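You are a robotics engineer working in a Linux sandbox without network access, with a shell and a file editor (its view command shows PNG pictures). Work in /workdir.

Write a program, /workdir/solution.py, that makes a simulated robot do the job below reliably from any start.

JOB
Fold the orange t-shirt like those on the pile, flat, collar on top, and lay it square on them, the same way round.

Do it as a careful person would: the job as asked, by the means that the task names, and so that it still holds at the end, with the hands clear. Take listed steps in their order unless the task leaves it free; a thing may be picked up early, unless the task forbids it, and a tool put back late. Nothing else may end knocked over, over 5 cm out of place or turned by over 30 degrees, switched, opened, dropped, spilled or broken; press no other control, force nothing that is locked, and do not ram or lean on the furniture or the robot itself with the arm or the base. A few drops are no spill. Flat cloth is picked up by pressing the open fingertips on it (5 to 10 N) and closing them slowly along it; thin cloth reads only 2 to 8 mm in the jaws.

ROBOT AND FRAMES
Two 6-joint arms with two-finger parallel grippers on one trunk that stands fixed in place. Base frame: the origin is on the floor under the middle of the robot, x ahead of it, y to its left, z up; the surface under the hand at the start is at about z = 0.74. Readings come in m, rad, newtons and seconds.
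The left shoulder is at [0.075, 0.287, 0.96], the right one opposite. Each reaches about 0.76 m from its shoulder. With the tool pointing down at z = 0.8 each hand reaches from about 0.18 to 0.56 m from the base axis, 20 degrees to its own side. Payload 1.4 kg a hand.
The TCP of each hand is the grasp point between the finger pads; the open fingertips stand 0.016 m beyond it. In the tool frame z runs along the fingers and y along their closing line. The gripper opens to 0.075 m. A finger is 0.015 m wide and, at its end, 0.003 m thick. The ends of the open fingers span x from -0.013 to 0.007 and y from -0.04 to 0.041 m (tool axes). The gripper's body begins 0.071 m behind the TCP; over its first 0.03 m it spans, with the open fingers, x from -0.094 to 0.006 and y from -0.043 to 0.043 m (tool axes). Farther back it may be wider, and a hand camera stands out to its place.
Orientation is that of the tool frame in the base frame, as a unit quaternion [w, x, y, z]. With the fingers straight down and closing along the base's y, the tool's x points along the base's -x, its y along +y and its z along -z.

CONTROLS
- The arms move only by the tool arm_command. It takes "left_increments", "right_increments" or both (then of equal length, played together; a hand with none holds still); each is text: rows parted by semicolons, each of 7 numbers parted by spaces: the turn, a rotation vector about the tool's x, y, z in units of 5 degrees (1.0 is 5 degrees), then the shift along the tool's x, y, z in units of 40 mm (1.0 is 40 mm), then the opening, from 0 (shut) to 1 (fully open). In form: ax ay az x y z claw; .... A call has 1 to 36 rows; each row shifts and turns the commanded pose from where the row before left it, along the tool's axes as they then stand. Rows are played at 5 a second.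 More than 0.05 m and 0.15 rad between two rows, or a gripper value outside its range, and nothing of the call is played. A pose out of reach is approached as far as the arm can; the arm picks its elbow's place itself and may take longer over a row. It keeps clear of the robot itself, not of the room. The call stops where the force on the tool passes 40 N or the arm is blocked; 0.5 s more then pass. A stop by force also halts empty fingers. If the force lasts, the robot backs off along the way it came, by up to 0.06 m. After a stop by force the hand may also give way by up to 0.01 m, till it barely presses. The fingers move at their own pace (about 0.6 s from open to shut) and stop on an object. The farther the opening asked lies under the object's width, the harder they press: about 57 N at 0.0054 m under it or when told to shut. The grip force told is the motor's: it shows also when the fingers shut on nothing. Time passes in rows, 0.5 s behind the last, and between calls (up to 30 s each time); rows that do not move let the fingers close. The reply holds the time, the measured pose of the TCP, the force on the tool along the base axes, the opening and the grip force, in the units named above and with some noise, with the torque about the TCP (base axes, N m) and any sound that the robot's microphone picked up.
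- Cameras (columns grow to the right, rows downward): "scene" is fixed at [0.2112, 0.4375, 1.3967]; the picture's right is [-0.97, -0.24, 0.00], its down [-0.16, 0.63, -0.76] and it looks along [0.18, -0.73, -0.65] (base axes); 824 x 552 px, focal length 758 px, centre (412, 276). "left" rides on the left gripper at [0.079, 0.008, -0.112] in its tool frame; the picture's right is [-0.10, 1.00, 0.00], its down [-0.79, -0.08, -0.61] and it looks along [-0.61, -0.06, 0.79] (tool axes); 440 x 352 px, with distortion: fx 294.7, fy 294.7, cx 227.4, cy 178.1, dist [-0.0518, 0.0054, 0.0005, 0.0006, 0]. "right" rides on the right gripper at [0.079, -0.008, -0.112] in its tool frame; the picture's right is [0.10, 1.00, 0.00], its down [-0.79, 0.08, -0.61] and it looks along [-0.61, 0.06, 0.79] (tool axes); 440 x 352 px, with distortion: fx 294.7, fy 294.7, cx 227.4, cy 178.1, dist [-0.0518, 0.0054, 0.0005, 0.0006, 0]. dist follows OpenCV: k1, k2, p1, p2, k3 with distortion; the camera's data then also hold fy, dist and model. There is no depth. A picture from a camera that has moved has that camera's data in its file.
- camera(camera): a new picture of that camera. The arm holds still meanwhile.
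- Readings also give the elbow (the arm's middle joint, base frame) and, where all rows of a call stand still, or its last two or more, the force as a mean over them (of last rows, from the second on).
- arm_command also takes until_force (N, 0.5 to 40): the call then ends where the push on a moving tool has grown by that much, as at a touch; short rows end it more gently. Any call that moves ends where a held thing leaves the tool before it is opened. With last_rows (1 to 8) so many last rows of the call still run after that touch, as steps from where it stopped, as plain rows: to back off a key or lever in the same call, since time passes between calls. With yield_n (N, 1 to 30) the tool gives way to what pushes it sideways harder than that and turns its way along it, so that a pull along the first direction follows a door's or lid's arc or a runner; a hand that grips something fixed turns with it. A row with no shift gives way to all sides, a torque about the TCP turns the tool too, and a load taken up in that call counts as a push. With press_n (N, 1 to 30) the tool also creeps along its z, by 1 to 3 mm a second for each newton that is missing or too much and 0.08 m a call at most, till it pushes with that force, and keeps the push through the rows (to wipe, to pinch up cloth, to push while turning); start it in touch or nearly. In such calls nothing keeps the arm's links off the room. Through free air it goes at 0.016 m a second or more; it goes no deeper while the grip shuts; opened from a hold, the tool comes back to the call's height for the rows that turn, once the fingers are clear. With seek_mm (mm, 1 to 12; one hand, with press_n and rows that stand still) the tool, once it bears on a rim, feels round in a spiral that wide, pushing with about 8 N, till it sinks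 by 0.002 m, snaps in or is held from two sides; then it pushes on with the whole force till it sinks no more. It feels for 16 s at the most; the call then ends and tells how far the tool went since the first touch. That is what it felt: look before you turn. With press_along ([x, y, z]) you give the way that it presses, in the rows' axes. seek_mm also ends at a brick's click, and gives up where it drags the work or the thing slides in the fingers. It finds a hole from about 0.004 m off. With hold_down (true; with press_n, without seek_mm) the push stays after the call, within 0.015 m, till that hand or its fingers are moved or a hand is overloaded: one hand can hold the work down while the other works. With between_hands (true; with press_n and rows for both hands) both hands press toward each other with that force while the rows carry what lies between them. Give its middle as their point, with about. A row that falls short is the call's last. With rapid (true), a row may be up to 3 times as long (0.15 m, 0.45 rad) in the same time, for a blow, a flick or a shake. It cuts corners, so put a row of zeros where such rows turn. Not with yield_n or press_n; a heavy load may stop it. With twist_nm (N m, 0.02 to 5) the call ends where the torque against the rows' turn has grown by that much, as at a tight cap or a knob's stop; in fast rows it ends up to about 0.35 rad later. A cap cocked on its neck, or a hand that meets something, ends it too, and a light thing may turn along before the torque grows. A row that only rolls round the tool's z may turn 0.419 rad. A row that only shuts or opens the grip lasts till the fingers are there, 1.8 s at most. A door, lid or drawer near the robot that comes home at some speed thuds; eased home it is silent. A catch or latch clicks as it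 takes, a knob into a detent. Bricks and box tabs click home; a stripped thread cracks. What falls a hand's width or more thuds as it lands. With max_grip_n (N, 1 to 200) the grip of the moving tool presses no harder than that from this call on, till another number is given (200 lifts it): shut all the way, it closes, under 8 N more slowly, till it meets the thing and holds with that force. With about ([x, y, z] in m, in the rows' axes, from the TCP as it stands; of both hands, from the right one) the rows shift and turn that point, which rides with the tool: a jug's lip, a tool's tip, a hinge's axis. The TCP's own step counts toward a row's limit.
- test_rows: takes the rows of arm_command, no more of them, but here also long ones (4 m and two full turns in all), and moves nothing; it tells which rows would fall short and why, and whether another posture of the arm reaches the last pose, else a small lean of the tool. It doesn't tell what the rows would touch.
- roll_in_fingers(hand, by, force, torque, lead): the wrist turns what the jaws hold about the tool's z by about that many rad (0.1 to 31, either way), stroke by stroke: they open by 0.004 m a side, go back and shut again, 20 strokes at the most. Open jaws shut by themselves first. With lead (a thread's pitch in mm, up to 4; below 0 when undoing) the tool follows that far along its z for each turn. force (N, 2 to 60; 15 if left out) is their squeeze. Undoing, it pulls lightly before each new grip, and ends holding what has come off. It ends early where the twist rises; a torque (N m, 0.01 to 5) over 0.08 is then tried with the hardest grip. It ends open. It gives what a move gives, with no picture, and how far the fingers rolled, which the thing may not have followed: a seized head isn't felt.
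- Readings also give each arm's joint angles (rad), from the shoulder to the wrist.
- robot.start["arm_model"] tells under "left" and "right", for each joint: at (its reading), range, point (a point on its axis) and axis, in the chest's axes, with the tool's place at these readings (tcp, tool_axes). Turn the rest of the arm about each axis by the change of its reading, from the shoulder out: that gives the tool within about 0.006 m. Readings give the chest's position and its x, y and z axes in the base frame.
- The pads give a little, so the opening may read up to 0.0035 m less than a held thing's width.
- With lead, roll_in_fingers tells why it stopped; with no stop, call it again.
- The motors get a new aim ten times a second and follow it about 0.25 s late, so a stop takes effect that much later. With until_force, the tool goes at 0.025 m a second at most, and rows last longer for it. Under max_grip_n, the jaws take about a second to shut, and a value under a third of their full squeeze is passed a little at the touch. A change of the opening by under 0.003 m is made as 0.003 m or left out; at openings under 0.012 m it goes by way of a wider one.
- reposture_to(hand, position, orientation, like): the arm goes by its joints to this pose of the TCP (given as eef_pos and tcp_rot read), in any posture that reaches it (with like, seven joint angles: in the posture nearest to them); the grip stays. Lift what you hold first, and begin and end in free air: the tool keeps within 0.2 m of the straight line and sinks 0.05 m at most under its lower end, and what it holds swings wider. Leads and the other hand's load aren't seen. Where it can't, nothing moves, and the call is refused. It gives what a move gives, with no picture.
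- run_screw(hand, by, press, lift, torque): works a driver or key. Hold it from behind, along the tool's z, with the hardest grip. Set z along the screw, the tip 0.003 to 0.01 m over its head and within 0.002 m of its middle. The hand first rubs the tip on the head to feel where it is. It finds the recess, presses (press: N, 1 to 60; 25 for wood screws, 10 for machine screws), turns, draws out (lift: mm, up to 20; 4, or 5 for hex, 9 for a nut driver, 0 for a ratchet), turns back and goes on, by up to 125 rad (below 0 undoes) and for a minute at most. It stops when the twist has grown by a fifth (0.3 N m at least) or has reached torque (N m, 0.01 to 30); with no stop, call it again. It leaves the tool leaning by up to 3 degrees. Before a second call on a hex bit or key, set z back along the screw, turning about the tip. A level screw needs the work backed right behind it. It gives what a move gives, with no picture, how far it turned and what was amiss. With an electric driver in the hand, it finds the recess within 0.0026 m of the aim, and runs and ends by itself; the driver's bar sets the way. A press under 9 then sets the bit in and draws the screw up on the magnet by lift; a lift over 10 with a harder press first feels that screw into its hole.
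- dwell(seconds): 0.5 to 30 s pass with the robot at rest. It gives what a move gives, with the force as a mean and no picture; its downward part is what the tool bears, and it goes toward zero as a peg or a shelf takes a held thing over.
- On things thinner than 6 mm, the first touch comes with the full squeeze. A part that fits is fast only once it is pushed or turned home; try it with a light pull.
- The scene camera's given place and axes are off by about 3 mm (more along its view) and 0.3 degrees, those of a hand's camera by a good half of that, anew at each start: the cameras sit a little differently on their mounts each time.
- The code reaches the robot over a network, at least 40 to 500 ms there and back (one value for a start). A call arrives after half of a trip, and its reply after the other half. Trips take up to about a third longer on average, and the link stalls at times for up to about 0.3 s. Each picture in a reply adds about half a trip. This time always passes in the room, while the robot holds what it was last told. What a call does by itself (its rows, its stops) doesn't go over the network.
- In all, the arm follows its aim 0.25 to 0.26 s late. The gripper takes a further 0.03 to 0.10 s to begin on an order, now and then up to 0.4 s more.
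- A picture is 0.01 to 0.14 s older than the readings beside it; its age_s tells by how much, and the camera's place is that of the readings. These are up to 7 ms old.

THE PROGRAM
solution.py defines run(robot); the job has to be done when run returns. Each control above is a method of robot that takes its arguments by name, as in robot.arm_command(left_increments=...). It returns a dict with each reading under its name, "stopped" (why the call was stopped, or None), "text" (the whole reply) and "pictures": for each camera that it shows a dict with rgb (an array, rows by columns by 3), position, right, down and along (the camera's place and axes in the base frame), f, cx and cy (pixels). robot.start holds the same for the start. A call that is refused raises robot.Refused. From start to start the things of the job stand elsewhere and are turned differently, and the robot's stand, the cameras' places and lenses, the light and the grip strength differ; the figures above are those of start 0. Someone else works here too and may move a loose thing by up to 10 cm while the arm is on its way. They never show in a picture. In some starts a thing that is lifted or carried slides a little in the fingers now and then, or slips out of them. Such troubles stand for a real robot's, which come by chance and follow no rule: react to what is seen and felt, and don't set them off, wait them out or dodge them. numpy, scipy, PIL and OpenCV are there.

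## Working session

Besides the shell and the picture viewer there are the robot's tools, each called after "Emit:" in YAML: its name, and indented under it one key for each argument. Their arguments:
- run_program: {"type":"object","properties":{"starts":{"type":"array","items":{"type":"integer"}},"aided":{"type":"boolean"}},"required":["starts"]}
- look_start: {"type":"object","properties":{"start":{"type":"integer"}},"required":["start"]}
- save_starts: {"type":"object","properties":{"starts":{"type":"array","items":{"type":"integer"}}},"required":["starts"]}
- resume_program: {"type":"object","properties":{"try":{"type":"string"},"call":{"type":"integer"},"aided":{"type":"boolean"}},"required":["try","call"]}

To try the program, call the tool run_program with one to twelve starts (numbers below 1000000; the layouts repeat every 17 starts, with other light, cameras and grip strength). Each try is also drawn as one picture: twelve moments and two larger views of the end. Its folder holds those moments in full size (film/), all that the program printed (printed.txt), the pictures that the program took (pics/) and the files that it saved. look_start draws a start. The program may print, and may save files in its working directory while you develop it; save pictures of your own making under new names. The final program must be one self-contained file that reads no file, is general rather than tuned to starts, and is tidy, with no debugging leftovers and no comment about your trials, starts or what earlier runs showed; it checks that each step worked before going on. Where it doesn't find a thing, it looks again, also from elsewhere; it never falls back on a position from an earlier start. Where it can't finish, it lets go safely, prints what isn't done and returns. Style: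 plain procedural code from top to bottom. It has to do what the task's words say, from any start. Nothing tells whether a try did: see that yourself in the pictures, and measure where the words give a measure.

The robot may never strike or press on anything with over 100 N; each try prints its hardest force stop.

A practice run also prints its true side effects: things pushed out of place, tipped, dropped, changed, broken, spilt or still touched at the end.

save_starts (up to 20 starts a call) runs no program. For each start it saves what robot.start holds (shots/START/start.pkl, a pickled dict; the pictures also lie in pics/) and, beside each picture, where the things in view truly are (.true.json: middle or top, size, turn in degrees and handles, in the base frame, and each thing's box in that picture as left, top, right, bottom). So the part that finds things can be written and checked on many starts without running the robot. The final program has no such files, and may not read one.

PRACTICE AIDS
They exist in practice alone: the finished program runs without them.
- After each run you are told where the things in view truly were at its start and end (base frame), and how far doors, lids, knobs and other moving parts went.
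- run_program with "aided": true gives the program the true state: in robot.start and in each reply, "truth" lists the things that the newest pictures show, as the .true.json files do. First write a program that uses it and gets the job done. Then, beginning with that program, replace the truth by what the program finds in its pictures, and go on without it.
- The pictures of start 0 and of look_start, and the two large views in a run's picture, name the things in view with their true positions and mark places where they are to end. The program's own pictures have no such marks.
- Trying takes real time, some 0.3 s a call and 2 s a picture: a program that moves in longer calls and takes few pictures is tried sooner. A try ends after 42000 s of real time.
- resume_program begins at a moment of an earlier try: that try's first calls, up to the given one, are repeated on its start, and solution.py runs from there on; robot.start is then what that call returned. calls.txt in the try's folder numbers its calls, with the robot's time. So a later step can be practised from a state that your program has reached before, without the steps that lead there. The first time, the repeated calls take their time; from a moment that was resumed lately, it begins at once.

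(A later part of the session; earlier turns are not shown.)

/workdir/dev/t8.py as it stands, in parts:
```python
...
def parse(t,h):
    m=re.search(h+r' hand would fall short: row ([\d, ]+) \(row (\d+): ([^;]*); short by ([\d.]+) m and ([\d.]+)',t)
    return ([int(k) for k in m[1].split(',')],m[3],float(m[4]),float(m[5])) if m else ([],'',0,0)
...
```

```bash
cd /workdir/dev && cat src/b_see.py
```

```text
# ---------------------------------------------------------------- seeing

# Half the outline of a t-shirt that lies flat: along it from the hem, and across from its middle.
HALF_SHIRT = [(0, 0.1825), (0.296, 0.1825), (0.279, 0.22), (0.378, 0.281), (0.387, 0.275), (0.455, 0.153),
              (0.487, 0.07), (0.499, 0.057), (0.487, 0.03), (0.484, 0)]
SHIRT = np.array([(a, -b) for a, b in HALF_SHIRT] + HALF_SHIRT[-2::-1])[::-1]
CLOTH = TABLE + 0.003
# The left side is folded in deeper toward the hem, by this slope, as that flap unrolls a little on the way to the pile.
TAPER = {1: 0.05, -1: 0.0}
GRID = np.stack(np.meshgrid(np.arange(0, 1.001, 0.01), np.arange(-0.8, 0.801, 0.01), indexing="ij"), -1)


def orthonormal(matrix):
    u, _, v = np.linalg.svd(matrix)
    return u @ v


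def project(view, points, pose):
    local = (points - pose[0]) @ pose[1]
    depth = np.maximum(local[..., 2], 1e-3)
    x, y = local[..., 0] / depth, local[..., 1] / depth
    k1, k2, p1, p2, k3 = view["dist"]
    r = np.minimum(x * x + y * y, 2.5)
    radial = 1 + k1 * r + k2 * r ** 2 + k3 * r ** 3
    x, y = x * radial + 2 * p1 * x * y + p2 * (r + 2 * x * x), y * radial + p1 * (r + 2 * y * y) + 2 * p2 * x * y
    return np.stack([x, y], -1) * view["lens"].diagonal()[:2] + view["lens"][:2, 2]


def rays(view, pixels):
    flat = cv2.undistortPoints(pixels.astype(float).reshape(-1, 1, 2), view["lens"], view["dist"]).reshape(-1, 2)
    return np.c_[flat, np.ones(len(flat))]


def on_plane(directions, pose, height):
    """Where rays of a camera meet a level plane, and how far off that is."""
    directions = directions @ pose[1].T
    distance = (height - pose[0][2]) / np.minimum(directions[:, 2], -0.05)
    return (pose[0] + distance[:, None] * directions)[:, :2], distance


def make_view(name, picture):
    """A picture with its lens, its camera's place as read, and the pixels that the own gripper or the stand hides."""
    axes = orthonormal(np.array([picture["right"], picture["down"], picture["along"]]).T)
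    view = {"name": name, "rgb": picture["rgb"], "pose": (np.array(picture["position"]), axes),
            "lens": np.array([[picture["f"], 0, picture["cx"]], [0, picture.get("fy", picture["f"]), picture["cy"]],
                              [0, 0, 1.0]]),
            "dist": np.array(picture.get("dist", np.zeros(5)), float)}
    hidden = np.zeros(view["rgb"].shape[:2], np.uint8)
    if name in HANDS:
        position, axes = view["hand"] = read_pose(name)
        half = gap_of(name) / 2
        parts = [[[0.008, s * (half - 0.001), 0.018], [0.008, s * (half + 0.004), 0.018],
                  [-0.013, s * (half - 0.001), 0.018], [0.008, s * (half + 0.029), -0.066],
                  [0.008, s * (half - 0.001), -0.07], [-0.06, s * (half - 0.001), -0.06]] for s in (-1, 1)]
        parts.append([[x, y, z] for x in (0.008, -0.094) for y in (-0.062, 0.062) for z in (-0.064, -0.09)])
        for part in parts:
            corners = project(view, position + np.array(part) @ axes.T, view["pose"])
            cv2.fillConvexPoly(hidden, cv2.convexHull(corners.astype(np.int32)), 1)
        hidden = cv2.dilate(hidden, np.ones((13, 13), np.uint8))
    hidden[:3], hidden[-3:], hidden[:, :3], hidden[:, -3:] = 1, 1, 1, 1
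    pixels = np.indices(hidden.shape)[::-1, ::4, ::4]
    stand = on_plane(rays(view, pixels.reshape(2, -1).T), camera_pose(view), STAND_TOP)[0][:, 0] < STAND_FRONT + 0.004
    stand = cv2.resize(stand.reshape(pixels.shape[1:]).astype(np.uint8), hidden.shape[::-1])
    view["hidden"] = (hidden | stand) > 0
    return view


def take_view(name):
    return make_view(name, state["robot"].camera(camera=name)["pictures"][name])


def camera_pose(view, offsets=None, error=np.zeros(6)):
    """The camera's true place and axes; error turns and shifts it further, about the TCP for a hand."""
    position, axes = view["pose"]
    pivot, rotation, shift = position, turn(error[:3]), error[3:]
    if "hand" in view:
        pivot = view["hand"][0]
        place, tool_axes = shifted(view["name"], *view["hand"], (offsets or state["offsets"])[view["name"]])
        rotation, shift = rotation @ tool_axes @ view["hand"][1].T, shift + place - pivot
    return pivot + shift + rotation @ (position - pivot), rotation @ axes


def balanced(rgb):
    """Red, green and blue of a picture, scaled so that its grey parts are neutral."""
    smooth = cv2.GaussianBlur(rgb, (0, 0), 0.9) + 4.0
    sample = smooth[::4, ::4].reshape(-1, 3)
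    sample = np.vstack([sample / sample[:, 1:2], np.ones(3)])
    grey = sample[(np.abs(np.log(sample[:, 0])) < 0.24) & (np.abs(np.log(sample[:, 0] / sample[:, 2])) < 0.45)]
    return np.moveaxis(smooth / np.median(grey, 0), -1, 0)


def orange(rgb):
    red, green, blue_ = balanced(rgb)
    return (red > 1.24 * green) & (red > 1.36 * blue_)


def blue(rgb):
    red, _, blue_ = balanced(rgb)
    return (blue_ > 1.32 * red) & (blue_ > 35)


def pixels_of(view, points):
    """The rows and columns at which a view has these points, and whether it shows them."""
    pose = camera_pose(view)
    pixels = np.clip(project(view, points, pose), 0, np.array(view["hidden"].shape[::-1]) - 1).astype(int)
    where = pixels[..., 1], pixels[..., 0]
    return where, ~view["hidden"][where] & (unit(points - pose[0]) @ pose[1][:, 2] > 0.6)


def votes_for(views, colour, height):
    """For each centimetre of the table: 1 where the views show the colour, -1 where they do not, 0 where none sees."""
    points = np.concatenate([GRID, np.full((*GRID.shape[:2], 1), height)], -1)
    found, seen = np.zeros(GRID.shape[:2]), np.zeros(GRID.shape[:2])
    for view in views:
        where, shown = pixels_of(view, points)
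        found, seen = found + (shown & colour(view["rgb"])[where]), seen + shown
    return (2 * found - seen) / np.maximum(seen, 1)


def search(votes, outline, yaws):
    """The frame, with one of these yaws, at which the outline gathers most votes, and their area in square metres."""
    best = []
    for yaw in np.radians(yaws):
        stamp = np.zeros((121, 121))
        corners = placed(outline, np.array([60, 60, yaw, 100]))
        cv2.fillPoly(stamp, [np.round(corners[:, ::-1]).astype(np.int32)], 1)
        score = cv2.filter2D(votes, -1, stamp, borderType=cv2.BORDER_CONSTANT)
        at = np.unravel_index(score.argmax(), score.shape)
        best.append((score[at] * 1e-4, *GRID[at], yaw))
    area, *frame = max(best)
    return np.r_[frame, 1], area


def edges_of(view, mask, every=4):
    """Rays to points on the mask's outline that nothing hides, and rays to a step farther along it."""
    mask = cv2.morphologyEx(mask.astype(np.uint8), cv2.MORPH_OPEN, np.ones((3, 3), np.uint8))
    lines = [c[:, 0] for c in cv2.findContours(mask, cv2.RETR_EXTERNAL, cv2.CHAIN_APPROX_NONE)[0]
             if cv2.contourArea(c) > 150]
    if not lines:
        return np.zeros((0, 3)), np.zeros((0, 3))
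    pixels = np.vstack(lines)
    along = unit(np.vstack([np.roll(line, -4, 0) - np.roll(line, 4, 0) for line in lines]))
    chosen = np.flatnonzero(~view["hidden"][pixels[:, 1], pixels[:, 0]])[::every]
    if not len(chosen):
        return np.zeros((0, 3)), np.zeros((0, 3))
    return rays(view, pixels[chosen] + 0.5), rays(view, pixels[chosen] + 0.5 + along[chosen])


def nearest_sides(points, along, outline):
    """For edge points, the nearest side of the outline that runs their way, and the distance to it."""
    sides = np.roll(outline, -1, 0) - outline
    offsets = points[:, None] - outline
    share = np.clip((offsets * sides).sum(-1) / (sides * sides).sum(-1), 0, 1)
    distance = np.linalg.norm(offsets - share[..., None] * sides, axis=-1) + 0.2 * (along @ unit(sides).T > -0.75)
    return distance.argmin(1), distance.min(1)


def fit_edges(edge_sets, model, spread, height=CLOTH, reach=0.04):
    """Fit parameters, with these prior spreads about zero, so that the edges lie on an outline.

    model(x) gives the cameras' poses and the outline. Returns x and each edge point's distance from the outline.
    """
    x = np.zeros(len(spread))
    for tolerance in np.r_[np.geomspace(reach, 0.002, 8), 0.002, 0.002]:
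        poses, outline = model(x)
        matches = []
        for (first, second), pose in zip(edge_sets, poses):
            points, distance = on_plane(first, pose, height)
            side, miss = nearest_sides(points, unit(on_plane(second, pose, height)[0] - points), outline)
            matches.append((side, miss, 1 / (1 + (miss / tolerance) ** 2) / (0.003 + 0.012 * distance)))

        def residuals(values):
            poses, outline = model(values)
            normals = unit(np.roll(outline, -1, 0) - outline) @ np.array([[0, -1], [1, 0]])
            parts = [((on_plane(edges[0], pose, height)[0] - outline[side]) * normals[side]).sum(1) * weight
                     for edges, pose, (side, _, weight) in zip(edge_sets, poses, matches)]
            return np.concatenate(parts + [values / spread])

        now = residuals(x)
        slopes = np.stack([(residuals(x + 1e-5 * e) - now) / 1e-5 for e in np.eye(len(x))], 1)
        x = x - np.linalg.lstsq(slopes, now, rcond=None)[0]
    return x, [miss for _, miss, _ in matches]


def look_pose(hand, target, others=()):
    """A pose from which the hand's camera looks down on target from as high and as straight as it can.

    It keeps clear of the other hand at the poses given.
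    """
    mount = orthonormal(np.array([[-0.1 * SIDE[hand], 1, 0], [-0.79, -0.08 * SIDE[hand], -0.61],
                                  [-0.61, -0.06 * SIDE[hand], 0.79]]).T)
    yaw, height, back, aside = (a.ravel() for a in np.meshgrid(
        np.radians(np.arange(-150, 151, 15)), np.arange(1.25, 0.99, -0.03), np.arange(-0.1, 0.51 if others else 0.21, 0.05),
        np.arange(-0.18, 0.19, 0.06)))
    ahead = np.c_[np.cos(yaw), np.sin(yaw), 0 * yaw]
    camera = np.r_[target[:2], 0] + height[:, None] * UP - back[:, None] * ahead + aside[:, None] * np.cross(UP, ahead)
    along = unit(np.r_[target[:2], TABLE] + 0.16 * (height - TABLE)[:, None] * ahead - camera)
    down = unit(ahead - along * (ahead * along).sum(1, keepdims=True))
    axes = np.stack([np.cross(down, along), down, along], -1) @ mount.T
    places = camera - axes @ np.array([0.079, 0.008 * SIDE[hand], -0.112])
    angles = joints(hand, places, axes)[0]
    faults, (centres, radii) = strains(hand, places, axes, OPEN)
    good = (faults < -0.004).all(1) & (np.abs(angles[:, 3:]) < [1.42, 1.4, 1.93]).all(1)
    good &= (places[:, 0] > 0.2) & (places[:, 2] > 0.88)
    for pose in others:
        good[good] = overlaps((centres[good], radii), balls_of(OTHER[hand], *pose)).max(-1) < -0.02
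    if not good.any():
        raise Trouble(f"the {hand} hand cannot look at {np.round(target, 2)}")
    best = np.where(good, height - 2 * (back ** 2 + aside ** 2) - 0.011 * np.abs(yaw), -9).argmax()
    return places[best], axes[best], OPEN


def look_at(hand, target):
    travel({hand: look_pose(hand, target)})
    return take_view(hand)


def look_with_both(target):
    """A picture from high above with each hand's camera."""
    views = []
    for hand in HANDS:
        park([OTHER[hand]])
        views.append(look_at(hand, target))
    park()
    return views


def share_on(misses, tolerance=0.006):
    return float(np.mean(np.r_[np.concatenate(misses), 1] < tolerance))


def calibrate(views, frame):
    """Refine the flat shirt's frame, and learn from it how far the joints stand off their readings."""
    edge_sets = [edges_of(view, orange(view["rgb"]), 5) for view in views]
    spread = [0.05, 0.05, 0.2, 0.01] + 2 * [0.01, 0.007, 0.012, 0.04, 0.04, 0.05]
    for view in views:
        spread += [0.006] * 3 + [0.002 if "hand" in view else 0.003] * 3

    def offsets_of(x):
        return {"left": SAG + x[4:10], "right": SAG + x[10:16]}

    def model(x):
        poses = [camera_pose(view, offsets_of(x), error) for view, error in zip(views, x[16:].reshape(-1, 6))]
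        return poses, placed(SHIRT, frame + x[:4])

    x, misses = fit_edges(edge_sets, model, np.array(spread))
    return frame + x[:4], offsets_of(x), misses


def flat_outline(shape):
    return SHIRT


def strip_outline(shape):
    """The shirt with its sides folded in: shape holds changes of its half widths and of its ends."""
    sides = [[(along, s * (0.107 + width - TAPER[s] * (0.45 - along))) for along, width in zip((end, 0.24, 0.474 + shape[8]), widths)]
             for s, widths, end in ((1, shape[:3], shape[6]), (-1, shape[3:6], shape[7]))]
    neck = [(along + shape[8], across) for along, across in HALF_SHIRT[6:]]
    return np.array(sides[0] + neck + [(a, -b) for a, b in neck[-2::-1]] + sides[1][::-1])


def half_outline(shape):
    """The shirt with its left side folded in."""
    return np.vstack([strip_outline(shape)[:3], SHIRT[6:]])


def folded_outline(shape):
    """A folded shirt about its middle, the collar ahead: shape holds changes of length, width and taper."""
    length, width, taper = 0.117 + shape[0] / 2, 0.104 + shape[1] / 2, shape[2] / 2
    half = [(-length, width - taper), (0, width), (length, width)]
    return np.array(half + [(a, -b) for a, b in half[::-1]])


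# For each form of the shirt: its outline, the spreads of its shape values and the height of its edges.
FORMS = {"flat": (flat_outline, [], CLOTH),
         "half": (half_outline, [0.015] * 6 + [0.005, 0.005, 0.004], TABLE + 0.005),
         "strip": (strip_outline, [0.015] * 6 + [0.01] * 3, TABLE + 0.006),
         "folded": (folded_outline, [0.02, 0.02, 0.01], TABLE + 0.012)}


def fit_form(views, form, frame, colour=orange, raised=0.0):
    """Refine a form's frame and shape from the colour's edges in the views."""
    outline_of, spread, height = FORMS[form]
    edge_sets = [edges_of(view, colour(view["rgb"]), 4) for view in views]
    first = 3 + len(spread)
    spread = [0.03, 0.03, 0.15] + spread + ([0.005] * 3 + [0.002] * 3) * len(views)

    def model(x):
        poses = [camera_pose(view, error=error) for view, error in zip(views, x[first:].reshape(-1, 6))]
        return poses, placed(outline_of(x[3:first]), frame + np.r_[x[:3], 0])

    x, misses = fit_edges(edge_sets, model, np.array(spread), height + raised, 0.03)
    found = {"form": form, "frame": frame + np.r_[x[:3], 0], "outline": outline_of(x[3:first]), "match": share_on(misses)}
    (note if colour is orange else log)("fit", form, found["frame"][:2], round(np.degrees(found["frame"][2]), 1), x[3:first].round(3), round(found["match"], 2))  #D
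    return found


def search_form(votes, form, yaws):
    outline_of, spread, _ = FORMS[form]
    return search(votes, outline_of(np.zeros(len(spread))), yaws)
```

```bash
cd /workdir/dev && cat src/c_cloth.py
```

```text
# ---------------------------------------------------------------- handling cloth

def plan_pinches(wishes, gap, lean=0.0, weights=(1, 8, 0.7)):
    """Pinches of edges for (spot, inward heading) wishes: one finger stands on spot, the other one closes toward it.

    Leaning outward, the hand puts more of its push on the outer finger. A repeated step leans a little differently.
    """
    goals, lean = {}, lean + (0, -2, 2)[state["repeats"] % 3]
    for hand, (spot, inward) in wishes.items():
        easy = 0.6 * bearing(spot - shoulder(hand)[:2])
        axes = tool(easy + (inward - easy) % 180 - 90, lean, inward)
        goals[hand] = [(np.r_[spot, TABLE + height] - heading(inward) * opening / 2, axes, opening)
                       for height, opening in ((0.04, gap), (-0.005, gap), (-0.005, 0.0))]
    grasps = {}
    for hand, poses in plan(goals, dict.fromkeys(goals, weights), 20).items():
        spot, inward = wishes[hand]
        axes = poses[1][1]
        across = unit(axes[:, 1] * [1, 1, 0]) * np.sign(axes[:, 1] @ heading(inward))
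        grasps[hand] = {"spot": np.array(spot), "axes": axes, "across": across, "gap": gap,
                        "outward": unit(spot - shoulder(hand)[:2])}
        log("   pinch", hand, np.round(spot, 3), "change", round(bearing(across) - inward), "lean", np.degrees(axes[2, 1]).round(), "tilt", np.degrees(np.arcsin(axes[2, 0])).round())  #D
    return grasps


def pinch_pose(grasp, height, gap=None, back=0.0):
    gap = grasp["gap"] if gap is None else gap
    tip = np.r_[grasp["spot"] - back * grasp["outward"], height] - grasp["across"] * gap / 2
    return tcp_for(tip, grasp["axes"], gap), grasp["axes"], gap


def goal_over(grasp, height):
    return tip_of(pinch_pose(grasp, TABLE + height)), grasp["axes"], grasp["gap"]


def poses_for(goals, weights=None):
    return {hand: path[0] for hand, path in plan({hand: [goal] for hand, goal in goals.items()}, weights).items()}


def hover(grasp, height=0.026):
    return [pinch_pose(grasp, TABLE + height)] * 2


def make_up_lag(hand):
    state["push"][hand] = state["command"][hand][0] - read_pose(hand)[0]


def settle(hand, shirt, spread=0.02):
    """Close over an edge of the shirt, see by how much the hand is off the place where it is thought to be."""
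    view = take_view(hand)
    edges, height = edges_of(view, orange(view["rgb"]), 3), FORMS[shirt["form"]][2]
    near = np.linalg.norm(on_plane(edges[0], camera_pose(view), height)[0] - true_pose(hand)[0][:2], axis=1) < 0.11
    edges, outline = (edges[0][near], edges[1][near]), placed(shirt["outline"], shirt["frame"])
    error, misses = fit_edges([edges], lambda x: ([camera_pose(view, error=x)], outline),
                              np.array([0.008] * 3 + [spread, spread, 0.0005]), height, 0.03)
    note("settle", hand, (error[3:5] * 1000).round(), round(share_on(misses), 2), len(misses[0]))  #D
    if len(misses[0]) < 25 or share_on(misses) < 0.4 or np.linalg.norm(error[3:]) > 0.055 * share_on(misses):
        raise Trouble(f"the shirt's edge is not under the {hand} hand")
    state["local"][hand] = error[3:]


def pinch(grasps, press=0.005, back=0.0):
    """From hovering, press the open fingertips on the table, and shut them with the inner one staying where it is.

    The fingertips of a stretched arm creep outward under the push; they are held back by so much.
    """
    feeling = dict(grasps)
    for hand in grasps:
        make_up_lag(hand)
    move({hand: [pinch_pose(grasp, TABLE + z, None, back / 3) for z in (0.012, 0.003, -0.004)] for hand, grasp in feeling.items()})
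    for depth in (0.004, 0.009, 0.014, 0.019):
        for hand in list(feeling):
            height = tip_of(true_pose(hand))[2] - TABLE
            log("   touch", hand, round(height * 1000, 1), depth)  #D
            if height + depth > 0.004:
                state["local"][hand][2] += 0.001 - height
                state["push"][hand][2] = np.clip(state["push"][hand][2], -0.004, 0)
                del feeling[hand]
        if not feeling:
            break
        move({hand: [pinch_pose(grasp, TABLE - depth - 0.005, None, back / 3)] for hand, grasp in feeling.items()})
    move({hand: [pinch_pose(grasp, TABLE - press, grasp["gap"] * (1 - shut), back * min(1, 0.5 + shut))
                 for shut in np.r_[np.linspace(0, 1, 8), 1]] for hand, grasp in grasps.items()})
    for hand in grasps:
        state["push"][hand] = np.zeros(3)
    check_hold(grasps)


def check_hold(hands):
    for hand in hands:
        if gap_of(hand) < 0.0007:
            raise Trouble(f"the {hand} hand has no hold of the shirt")


def brush_off(tip, axes, onward):
    """Goals that let go at tip and stroke the pinched bit of cloth flat on the way out."""
    return [(tip + onward * far + UP * high, axes, 0.014)
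            for far, high in ((0, 0), (0, 0), (0.015, 0.002), (0.03, 0.005), (0.036, 0.03), (0.036, 0.07))]


def let_go():
    """Open the hands where they are, raise those that are low, and take them aside."""
    for hand in HANDS:
        state["push"][hand] = np.zeros(3)
        position, axes, held = true_pose(hand)
        if position[2] < 0.9:
            gap, eased = max(held, 0.03), position + 0.004 * UP
            clear = np.maximum(tip_of((position, axes, gap)) + 0.09 * UP, [0.24, -1, 0])
            with suppress(Trouble):
                move({hand: [(eased, axes, held)] + [(eased, axes, gap)] * 3 + [(position + 0.03 * UP, axes, gap)]})
            with suppress(Trouble):
                move(plan({hand: [(clear, axes, gap)]}))
    park()
```

```bash
cd /workdir/dev && cat src/d_job.py; cat src/dbg.py; cat mk.sh
```

```text
# ---------------------------------------------------------------- finding the shirt and the pile

WORK = np.array([0.45, -0.03])
HEM_RANGE = 0.168, 0.225


def survey(scene):
    """Find the flat shirt from high and low with both hands' cameras, and set the arms' readings right by it."""
    views = []
    for hand in HANDS:
        park([OTHER[hand]])
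        views.append(look_at(hand, WORK))
        travel({hand: (np.array([0.27, 0.07 * SIDE[hand], 0.96]), tool(0), OPEN)})
        views.append(take_view(hand))
    park()
    frame, _ = search(votes_for(views, orange, CLOTH), SHIRT, np.arange(-180, 180, 4))
    frame, offsets, misses = calibrate(views + [scene], frame)
    note("survey", frame, [round(share_on([miss]), 2) for miss in misses])  #D
    if min(share_on([miss]) for miss in misses[:-1]) < 0.5:
        raise Trouble("the orange t-shirt is not found lying flat")
    state["offsets"] = offsets
    return {"form": "flat", "frame": frame, "outline": SHIRT}


def find_pile(first=(0.43, 0.4)):
    """The frame and the outline of the pile's top shirt, which has its print toward the fold."""
    for target in np.array([first, (0.33, 0.48), (0.52, 0.32), (0.45, 0.1)]):
        view = look_at("left", target)
        frame, area = search_form(votes_for([view], blue, PILE_TOP), "folded", np.arange(-90, 90, 4))
        if area > 0.02:
            break
    else:
        raise Trouble("the pile is not found")
    if np.linalg.norm(frame[:2] - target) > 0.025:
        target, view = frame[:2], look_at("left", frame[:2])
    fits = [fit_form([view], "folded", frame + [0, 0, quarters * np.pi / 2, 0], blue, 0.021) for quarters in range(4)]
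    spot = np.mgrid[-0.07:-0.035:0.005, -0.015:0.016:0.005].reshape(2, -1).T
    mask = blue(view["rgb"])

    def print_share(fit):
        where, shown = pixels_of(view, np.c_[placed(spot, fit["frame"]), np.full(len(spot), PILE_TOP)])
        return np.mean(shown & ~mask[where])

    pile = max(fits, key=print_share)
    pile["frame"][2] = wrapped(pile["frame"][2])
    note("pile", pile["frame"], np.array([print_share(fit) for fit in fits]))  #D
    if pile["match"] < 0.5 or print_share(pile) < 0.4:
        raise Trouble("the way round of the pile's shirts is not seen")
    return pile | {"seen at": target}


def see_unfolded(frame):
    """Tell how far the shirt, last seen at frame, has been folded, and where it lies."""
    views = look_with_both(WORK)
    votes = votes_for(views, orange, CLOTH)
    found = {form: search_form(votes, form, np.degrees(frame[2]) + np.arange(-24, 25, 3)) for form in FORMS}
    note("forms", np.array([area for _, area in found.values()]))  #D
    form = max(found, key=lambda name: found[name][1])
    shirt = fit_form(views, form, np.r_[found[form][0][:3], frame[3]])
    if shirt["match"] < 0.45:
        raise Trouble("the shirt is out of shape")
    if form == "folded":
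        shirt["frame"][2] += np.pi
    return shirt


def see_folded(target, yaw, pile):
    """Find the folded shirt, turned by about yaw, on the table or on the pile."""
    for _ in range(3):
        view = look_at("left", target)
        frame, area = search_form(votes_for([view], orange, TABLE + 0.03), "folded", np.degrees(yaw) + np.arange(-39, 40, 3))
        if area > 0.02 and np.linalg.norm(frame[:2] - target) < 0.1:
            on_pile = np.linalg.norm(frame[:2] - pile["frame"][:2]) < 0.12
            return fit_form([view], "folded", frame, orange, (PILE_TOP - TABLE) * on_pile) | {"on pile": on_pile}
        target = frame[:2] if area > 0.005 else WORK + [0, 0.15]
    raise Trouble("the folded shirt is not found")


# ---------------------------------------------------------------- folding

def fold_side(shirt, side, goal, half_width):
    """Take a side by hem corner and cuff, draw the shirt to the goal frame, and lay that side over."""
    far, near = HANDS[::side]
    frame, yaw = shirt["frame"], np.degrees(goal[2])
    held = {near: (0.014, 0.158), far: (0.376, 0.256)}
    grasps = {}
    for hand, (along, across) in held.items():
        wish = placed([along, side * across], frame), np.degrees(frame[2]) - 90 * side
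        grasps |= plan_pinches({hand: wish}, 0.045, 4.5 if hand == near else 0.5)

    def arc(hand, share, at=goal, taut=0.0):
        along, across = held[hand]
        radius, angle = across - half_width - 0.0025 + TAPER[side] * (0.45 - along), np.pi * share
        inward = radius * (1 - np.cos(angle) - taut)
        landing = 0.012 if hand == near else 0.014 + 0.006 * (side < 0)
        height = TABLE + 0.008 + (landing - 0.008) * share + (0.9 if hand == near else 0.8) * radius * np.sin(angle)
        axes = grasps[hand]["axes"] if hand == far else tool(yaw, 22, yaw + 90 * side)
        return np.r_[placed([along + TAPER[side] * inward, side * (across - inward)], at), height], axes, 0.0

    fixed = (20, 20, 20)
    waiting = np.r_[placed([0.33, 0], frame)[0], 0.4 * side, 0.86], tool(0, 25), 0.045
    past_stand = np.maximum(goal_over(grasps[near], 0.04)[0], [0.215, -1, 0]), tool(yaw, -28), 0.045
    ready = poses_for({near: (past_stand[0] + 0.04 * UP, *past_stand[1:])}) | poses_for({far: waiting})
    travel(ready)
    move(plan({near: [past_stand] * 2}))
    settle(near, shirt)
    move({near: hover(grasps[near])})
    pinch({near: grasps[near]}, 0.006)
    aside = poses_for({near: arc(near, 0.08, frame), far: goal_over(grasps[far], 0.026)}, {far: fixed})[near]
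    above = poses_for({far: goal_over(grasps[far], 0.07)})[far]
    move({near: [pinch_pose(grasps[near], TABLE + 0.01, 0.0), aside], far: [ready[far]] * 2 + [above] + hover(grasps[far])})
    check_hold([near])
    settle(far, shirt)
    pinch({far: grasps[far]})
    if np.any(goal != frame):
        move(plan({hand: [arc(hand, 0.1, frame)] + [arc(hand, 0.2, frame + f * (goal - frame), 0.08 * f)
                                                    for f in np.linspace(0, 1, 6)] for hand in held}), 0.03)
        check_hold(HANDS)
        show()  #D
        shares = np.linspace(0.3, 1, 7)
    else:
        shares = np.linspace(0, 1, 9)[1:]
    move(plan({hand: [arc(hand, share) for share in shares] for hand in held}), 0.035)
    for hand in held:
        make_up_lag(hand)
    move(plan({hand: brush_off(*arc(hand, 1)[:2], heading(yaw - 90 * side)) for hand in held}))


def work_frame(frame):
    """Where the flat shirt is drawn to, as far as a pull on its left side can: straight ahead and near."""
    if frame[1] + 0.3 * frame[2] > -0.02:
        return frame
    nearest = placed(SHIRT[[0, -1]], frame)[:, 0].min()
    sideways = -frame[1]
    along = np.clip(max(0.225, nearest - 0.012) - frame[0], -0.6 * max(sideways, 0), 0.2 * max(sideways, 0))
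    return np.array([frame[0] + along, 0, 0, frame[3]])


def fold_in_half(shirt):
    """Take the shoulders and roll the upper half low over the lower one, so that the sleeves stay inside.

    The upper half is laid a little to the left, as drawing the shirt on to the pile will shift it back.
    """
    frame, yaw = shirt["frame"], np.degrees(shirt["frame"][2])
    held = {hand: shirt["outline"][corner] - [0.018, 0.032 * SIDE[hand]] for hand, corner in zip(HANDS, (2, -3))}
    grasps = plan_pinches({hand: (placed(held[hand], frame), yaw + 180 + 45 * SIDE[hand]) for hand in HANDS}, 0.055, 0, (2, 8, 0.5))
    start, end, aside = held["left"][0], 0.06, shirt["outline"][-1, 1] - shirt["outline"][-3, 1] + 0.008
    way = [(start - 0.002, 0.02, 0), (start - 0.015, 0.05, 0.05), (start - 0.05, 0.075, 0.2), (start - 0.1, 0.085, 0.4),
           (start - 0.155, 0.085, 0.6), (start - 0.21, 0.085, 0.8), (start - 0.26, 0.085, 0.9),
           (end + 0.1, 0.075, 1), (end + 0.05, 0.06, 1), (end + 0.015, 0.04, 1), (end, 0.02, 1)]

    def goal(hand, along, height, turned):
        across = held[hand][1] + 0.004 * SIDE[hand] * min(1, 3 * turned) + aside * turned
        axes = tool(yaw - SIDE[hand] * (45 + 90 * turned), 40 - 25 * turned)
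        return np.r_[placed([along, across], frame), TABLE + height], axes, 0.0

    travel(poses_for({hand: goal_over(grasps[hand], 0.07) for hand in HANDS}))
    move({hand: hover(grasps[hand], 0.032) for hand in HANDS})
    for hand in HANDS:
        settle(hand, shirt, 0.012)
    pinch(grasps, 0.009, 0.014)
    note("off", "shoulders", gap_of("left"), gap_of("right"))  #D
    move({hand: [pinch_pose(grasps[hand], TABLE, 0.0)] for hand in HANDS})
    paths = plan({hand: [goal(hand, *point) for point in way]
                  + brush_off(*goal(hand, *way[-1])[:2], heading(yaw + 180 - 60 * SIDE[hand])) for hand in HANDS})
    move({hand: path[:len(way)] for hand, path in paths.items()}, 0.035)
    for hand in HANDS:
        make_up_lag(hand)
    move({hand: path[len(way):] for hand, path in paths.items()})


# ---------------------------------------------------------------- moving the folded shirt

def slide(way, surface, lengthwise):
    """Press the left hand's open fingertips on the shirt, and lead them through (x, y, turn in rad) points.

    As far as the wrist allows, the fingertips stand side by side across the shirt, clear of its collar.
    """
    way = np.array(way)
    rolls = way[:, 2] - np.radians([bearing(point[:2] - shoulder("left")[:2]) for point in way])
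    easiest, slack = -(rolls.max() + rolls.min()) / 2, max(0.0, 1.7 - np.ptp(rolls) / 2)
    yaws = np.degrees(way[:, 2] + easiest + np.clip(wrapped(2 * (lengthwise - easiest)) / 2, -slack, slack))

    def goal(k, height):
        return np.r_[way[k, :2], surface + height], tool(yaws[k]), OPEN

    upright = {"left": (8, 4, 1)}
    travel(poses_for({"left": goal(0, 0.11)}))
    move(plan({"left": [goal(0, 0.06)] * 2}, upright))
    make_up_lag("left")
    move(plan({"left": [goal(0, height) for height in (0.04, 0.02, 0.008, 0.002)]}, upright))
    move(plan({"left": [goal(k, 0.002) for k in range(1, len(way))]}, upright), 0.025)
    move(plan({"left": [goal(-1, height) for height in (0.05, 0.11)]}, upright))


def slide_strip(frame):
    """Slide the shirt lengthwise by its leading part, till both its hem and its shoulders are within reach."""
    far = np.clip(frame[0], HEM_RANGE[0] + 0.02, HEM_RANGE[1] - 0.011) - frame[0]
    start = placed([0.3 if far > 0 else 0.14, 0], frame)
    shift = (far + 0.008 * np.sign(far)) * heading(np.degrees(frame[2]))[:2]
    slide([np.r_[start + share * shift, 0] for share in (0, 0.5, 1)], TABLE - 0.002, frame[2])


def slide_folded(frame, goal, firmer):
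    """Slide and turn the folded shirt on the table; a large turn is made where the table has room for it.

    The lower half lags in a turn, so the hand turns too far and comes back with the upper half.
    """
    angle = wrapped(goal[2] - frame[2])
    beyond = angle + np.clip(angle, -0.16, 0.16)
    points = [np.r_[frame[:2], 0], np.r_[goal[:2], beyond], np.r_[goal[:2], angle + 0.2 * (beyond - angle)]]
    if abs(angle) > np.pi / 4:
        points.insert(1, np.array([0.42, 0.02, beyond]))
    way = [points[0]]
        count = int(max(np.linalg.norm(b[:2] - a[:2]) / 0.025, abs(b[2] - a[2]) / 0.14)) + 1
        way += list(np.linspace(a, b, count + 1)[1:])
    slide(way, TABLE - 0.003 - firmer, frame[2])


def draw_on_pile(shirt, pile):
    """Pinch the edge that faces the pile, draw the shirt steeply up on to the pile and lay it down about its far edge.

    At a flatter slope the shirt would push the pile along, and hanging free it would fall open. The pinch lies
    toward the collar, or the hem's corner would get tucked under; so the shirt trails the hand a little aslant.
    """
    frame, place, half = shirt["frame"], pile["frame"], shirt["outline"][1, 1]
    yaw, repeats = np.degrees(place[2]), min(state["repeats"], 2)
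    held = np.array([0.02, half - 0.052 - 0.005 * repeats])
    grasp = plan_pinches({"left": (placed(held, frame), np.degrees(frame[2]) - 90)}, OPEN, 2.5)["left"]
    start, radius = within(grasp["spot"], place), half + held[1] + 0.01
    line = held[0] - 0.016 - 0.22 * within(placed([0, -0.1], frame), place)[0]

    def goal(across, height, lean=0):
        along = np.interp(across, [start[1] + 0.015, start[1] + 0.08, 0, 0.07], [start[0], line, line, held[0] - 0.006])
        return np.r_[placed([along, across], place), TABLE + height], tool(yaw, lean, yaw + 90), 0.0

    lay = [(drawn - half + radius * np.cos(np.radians(slope)), 0.045 + radius * np.sin(np.radians(slope)), lean)
           for slope, drawn, lean in ((57, -0.008, 15), (50, -0.006, 12), (40, -0.001, 6), (30, 0.004, 0),
                                      (18, 0.008, 0), (8, 0.009, 0), (2, 0.009, 0))]
    top = lay[0]
    lift = [(start[1] - 0.01, 0.045), (start[1] - 0.01, 0.08)]
    near = [(start[1] + 0.005, 0.115, 6), (-0.17, top[1] - 0.048, 12), (-0.1, top[1] - 0.033, 15), (top[0] - 0.035, top[1] - 0.028, 15)]
    path = plan({"left": [goal(*point) for point in lift + near + lay]}, {"left": (4, 1, 1)})["left"]
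    travel(poses_for({"left": goal_over(grasp, 0.11)}))
    move({"left": hover(grasp, 0.05)})
    tell("start")  #D
    pinch({"left": grasp}, 0.065 * np.sum((grasp["spot"] - shoulder("left")[:2]) ** 2) - 0.004)
    move({"left": [pinch_pose(grasp, TABLE + 0.015, 0.0)] + path[:2] + path[1:2]}, 0.02)
    note("off", "gap", gap_of("left"))  #D
    if gap_of("left") < 0.0057 - 0.001 * repeats:
        move({"left": [path[0], pinch_pose(grasp, TABLE + 0.015, 0.0)] + [pinch_pose(grasp, TABLE + 0.015, 0.05)] * 2}, 0.02)
        raise Trouble("the left hand has not got all layers of the shirt")
    move({"left": path[2:6]}, 0.012)
    move({"left": path[6:8]}, 0.005)
    tell("high")  #D
    move({"left": path[8:]}, 0.006)
    tip, axes, _ = goal(*lay[-1])
    move(plan({"left": [(tip + 0.024 * heading(yaw + 90) + high * UP, axes, 0.052) for high in (0, 0.005, 0.03, 0.08)]}), 0.03)


# ---------------------------------------------------------------- the job

def offset_from(frame, goal):
    """How far a frame lies off a goal: along it, across it, and in degrees."""
    return np.r_[within(frame, goal), np.degrees(wrapped(frame[2] - goal[2]))]


def attempt(step, *arguments):
    """Do a step; if it fails, let go, so that the next look tells what is left to do."""
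    try:
        step(*arguments)
        state["repeats"] = 0
    except Trouble as trouble:
        print(f"Trying again: {trouble}.")
        state["repeats"] += 1
        let_go()


def fold(shirt, half_width):
    for _ in range(9):
        state["shirt"] = shirt  #D
        frame = shirt["frame"]
        if shirt["form"] == "flat":
            attempt(fold_side, shirt, 1, work_frame(frame), half_width)
        elif shirt["form"] == "half":
            attempt(fold_side, shirt, -1, frame, half_width)
        elif not HEM_RANGE[0] < frame[0] < HEM_RANGE[1]:
            attempt(slide_strip, frame)
        else:
            attempt(fold_in_half, shirt)
        shirt = see_unfolded(frame)
        show()  #D
        if shirt["form"] == "folded":
            return shirt
    raise Trouble("the shirt is not folded")


def beside(pile, table):
    """The frame next to the pile from which the shirt is drawn on to it; table holds the x of its two edges."""
    frame = np.r_[placed([0, -0.28], pile["frame"]), pile["frame"][2:]]
    corners = placed(pile["outline"], frame)[:, 0]
    shift = max(0.0, table[0] - 0.025 - corners.min()) + min(0.0, table[1] - corners.max())
    return np.r_[placed([shift / np.cos(frame[2]), 0], frame), frame[2:]]


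def lay_on_pile(shirt, table):
    slides = 0
    for _ in range(10):
        state["shirt"] = shirt  #D
        pile = state["pile"]
        goal = beside(pile, table)
        off = np.abs(offset_from(shirt["frame"], goal))
        note("off", offset_from(shirt["frame"], goal))  #D
        if (off > np.array([0.02, 0.018, 5]) + slides * np.array([0.01, 0.004, 7])).any():
            attempt(slide_folded, shirt["frame"], goal, 0.002 * min(slides, 2))
            shirt, slides = see_folded(goal[:2], goal[2], pile), slides + 1
            continue
        state["pile"] = find_pile(pile["seen at"])
        if np.linalg.norm(state["pile"]["frame"][:2] - pile["frame"][:2]) < 0.012:
            attempt(draw_on_pile, shirt, pile)
            shirt = see_folded(goal[:2] if state["repeats"] else pile["seen at"], goal[2], pile)
            if shirt["on pile"]:
                note("off", "pile", offset_from(shirt["frame"], pile["frame"]), shirt["outline"][2] * 2); tell("end")  #D
                return
    raise Trouble("the shirt does not lie square on the pile")


def job():
    shirt = survey(make_view("scene", state["robot"].start["pictures"]["scene"]))
    reach = placed(SHIRT, shirt["frame"])[:, 0]
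    table = reach.min() - 0.035, reach.max() + 0.02
    state["pile"] = find_pile()
    half_width = np.clip(state["pile"]["outline"][1, 1] + 0.002, 0.1, 0.11)
    park()
    state.update(half_width=half_width, table=table)  #D
    lay_on_pile(fold(shirt, half_width), table)
    park()


import time, pickle, copy, base64
np.set_printoptions(precision=3, suppress=True, linewidth=170)
LOG=[]; SNAP={}; T0=time.time(); TXT=[]; TRUTH={}
def log(*a): TXT.append(' '.join(str(k) for k in a))
def note(*a):
    log('##',*a)
    if a[0] in ('EXC','!!','off'): print(f"[{state['robot'].n}]",*a)
def snap(): return copy.deepcopy({k:v for k,v in state.items() if k not in('robot','reply')})
class Spy:
    def __init__(s,robot,n=0): s.r=robot; s.start=robot.start; s.Refused=robot.Refused; s.n=n
    def __getattr__(s,name):
        def call(**k):
            import sys
            SNAP[s.n]=(SNAP.get(s.n,(snap(),))[0],snap())
            r=getattr(s.r,name)(**k); s.n+=1; SNAP[s.n]=(snap(),None)
            f=sys._getframe(1); tags=[]
            while f and len(tags)<4 and f.f_code.co_name!='run': tags.append(f.f_code.co_name); f=f.f_back
            tag='<'.join(t for t in tags if t not in ('move','take_view','job'))
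            LOG.append((s.n,tag,{k:v for k,v in r.items() if k!='pictures'},state['command'].copy())); TRUTH.update({t['name']:t for t in r.get('truth',[])})
            if name=='arm_command':
                for h in HANDS:
                    if h+'_increments' in k:
                        c=state['command'][h]; p=np.array(r[h+'_eef_pos']); w,x,y,z=r[h+'_tcp_rot']; R=Rotation.from_quat([x,y,z,w]).as_matrix()
                        log(f"[{s.n}] {tag} t={r['t']:.1f} w={time.time()-T0:.0f} n={k[h+'_increments'].count(';')+1} {h[0]} tip={tip_of((p,R,r[h+'_finger_gap'])).round(3)} err={((p-c[0])*1000).round()} F={np.round(r[h+'_ft_force'])} gap={r[h+'_finger_gap']} gf={r[h+'_finger_force']:.0f}")
                extra=[l for l in r['text'].split('\n') if not l.startswith(('left_','right_','chest','t:','left j','right j','stops so far'))]
                if extra: note('!!',extra)
            else: log(f"[{s.n}] {tag} {name} {k} w={time.time()-T0:.0f}")
            return r
        return call
VIEWS={}
_make_view=make_view
def make_view(name,picture):
    v=_make_view(name,picture); VIEWS[state['robot'].n]=v; return v
def dump():
    pickle.dump(LOG,open('log.pkl','wb')); SNAP['end']=snap(); pickle.dump(SNAP,open('state.pkl','wb')); open('log.txt','w').write('\n'.join(TXT)+'\n')
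    pickle.dump({n:{k:x for k,x in v.items() if k!='rgb'}|{'hidden':np.packbits(v['hidden'])} for n,v in VIEWS.items()},open('views.pkl','wb'))
RESUME=None
def run(robot):
    spy=Spy(robot,RESUME[0] if RESUME else 0)
    if RESUME:
        begin(spy); state.update(pickle.loads(base64.b64decode(RESUME[1])))
    else: begin(spy)
    try: job()
    except Exception as e:
        import traceback; note('EXC',repr(e),[f'{f.name}:{f.lineno}' for f in traceback.extract_tb(e.__traceback__)[1:]])
        if type(robot).__name__=='Fake': raise
    finally: dump()
def show(cam='scene'):
    take_view(cam); log('    ',[(k['name'][7:11],k['centre'],k['yaw']+90,k['tilt']) for k in TRUTH.values() if 'yaw' in k], [(k['corners'],k['top_z'],k.get('own_corners'),k.get('neck')) for k in TRUTH.values() if 'corners' in k])
def inspect(frame,hand='left',z=0.79,dirs=(0,60,120,180,270)):
    mount = orthonormal(np.array([[-0.1 * SIDE[hand], 1, 0], [-0.79, -0.08 * SIDE[hand], -0.61],[-0.61, -0.06 * SIDE[hand], 0.79]]).T)
    for d in dirs:
        dd,el,r,roll=(a.ravel() for a in np.meshgrid(np.radians(d+np.degrees(frame[2])+np.arange(-30,31,10)),np.radians(np.arange(15,56,5)),[0.24,0.28,0.32],np.radians(np.arange(0,360,15))))
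        off=np.c_[np.cos(dd)*np.cos(el),np.sin(dd)*np.cos(el),np.sin(el)]; cam=np.r_[frame[:2],z]+r[:,None]*off; along=-off
        down=unit(-UP+along*along[:,2:]); down=down*np.cos(roll)[:,None]+np.cross(along,down)*np.sin(roll)[:,None]
        axes=np.stack([np.cross(down,along),down,along],-1)@mount.T; places=cam-axes@np.array([0.079,0.008*SIDE[hand],-0.112])
        f,b=strains(hand,places,axes,OPEN); ang=joints(hand,places,axes)[0]
        good=(f<-0.004).all(1)&(np.abs(ang[:,3:])<[1.42,1.4,1.93]).all(1)&(places[:,0]>0.2)&((b[0][...,2]-b[1]).min(1)>0.84)&((b[0][...,1]+b[1]).max(1)<max(0.62,frame[1]+0.2))
        if not good.any(): log('no inspect',d); continue
        k=np.where(good,-el-0.5*np.abs(wrapped(dd-np.radians(d)-frame[2]))-0.1*np.abs(wrapped(roll)),-99).argmax()
        p,R,g=aim_of(hand)
        travel({hand:(np.r_[frame[:2]-[0.05,0],1.0],tool(0,20),OPEN)}); travel({hand:(places[k],axes[k],OPEN)}); take_view(hand)
B0={}
def tell(label,cam='left'):
    take_view(cam); b=[k for k in TRUTH.values() if 'blue' in k['name']]; o=[k for k in TRUTH.values() if 'corners' in k]
    if not b or not o: return
    b,o=b[0],o[0]; b0=B0.setdefault('b',b); fr=np.r_[b0['centre'][:2],np.radians(b0['yaw']+90),1]; f=lambda p:(within(p,fr)*1000).round().astype(int).tolist()
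    C=[f(c)+[round((c[2]-0.74)*1000)] for c in o['corners']]; m=np.mean(C,0); C.sort(key=lambda c:np.arctan2(c[1]-m[1],c[0]-m[0]))
    t=f"{label} blue {f(b['centre'])} {b['yaw']-b0['yaw']:.0f} {C} sep {np.linalg.norm(np.subtract(*o['own_corners'][:2]))*1e3:.0f} top {o['top_z']}"; print(t); log('TELL',t)
#!/bin/sh
# mk.sh [experiment|-] [run call] : dev build; the state is that at the call's end (commands) with what was known before the next call
cd /workdir/dev/src; cat a_arm.py b_see.py c_cloth.py d_job.py dbg.py > /workdir/solution.py
if [ -n "$1" ] && [ "$1" != - ]; then cat "$1" >> /workdir/solution.py; fi
if [ -n "$2" ]; then python3 - "$2" "$3" >> /workdir/solution.py <<'P'
import sys,pickle,base64
S=pickle.load(open(f'/workdir/runs/{sys.argv[1]}/state.pkl','rb')); n=int(sys.argv[2])
a,b=S[n]; s={**(b or S['end']),**{k:a[k] for k in ('command','local','push')}}
print(f"RESUME=({n},{base64.b64encode(pickle.dumps(s))!r})")
P
fi
```

```bash
cd /workdir/dev && ./mk.sh - && python3 -c "import ast;ast.parse(open('/workdir/solution.py').read())"
```

```text
(no output)
```

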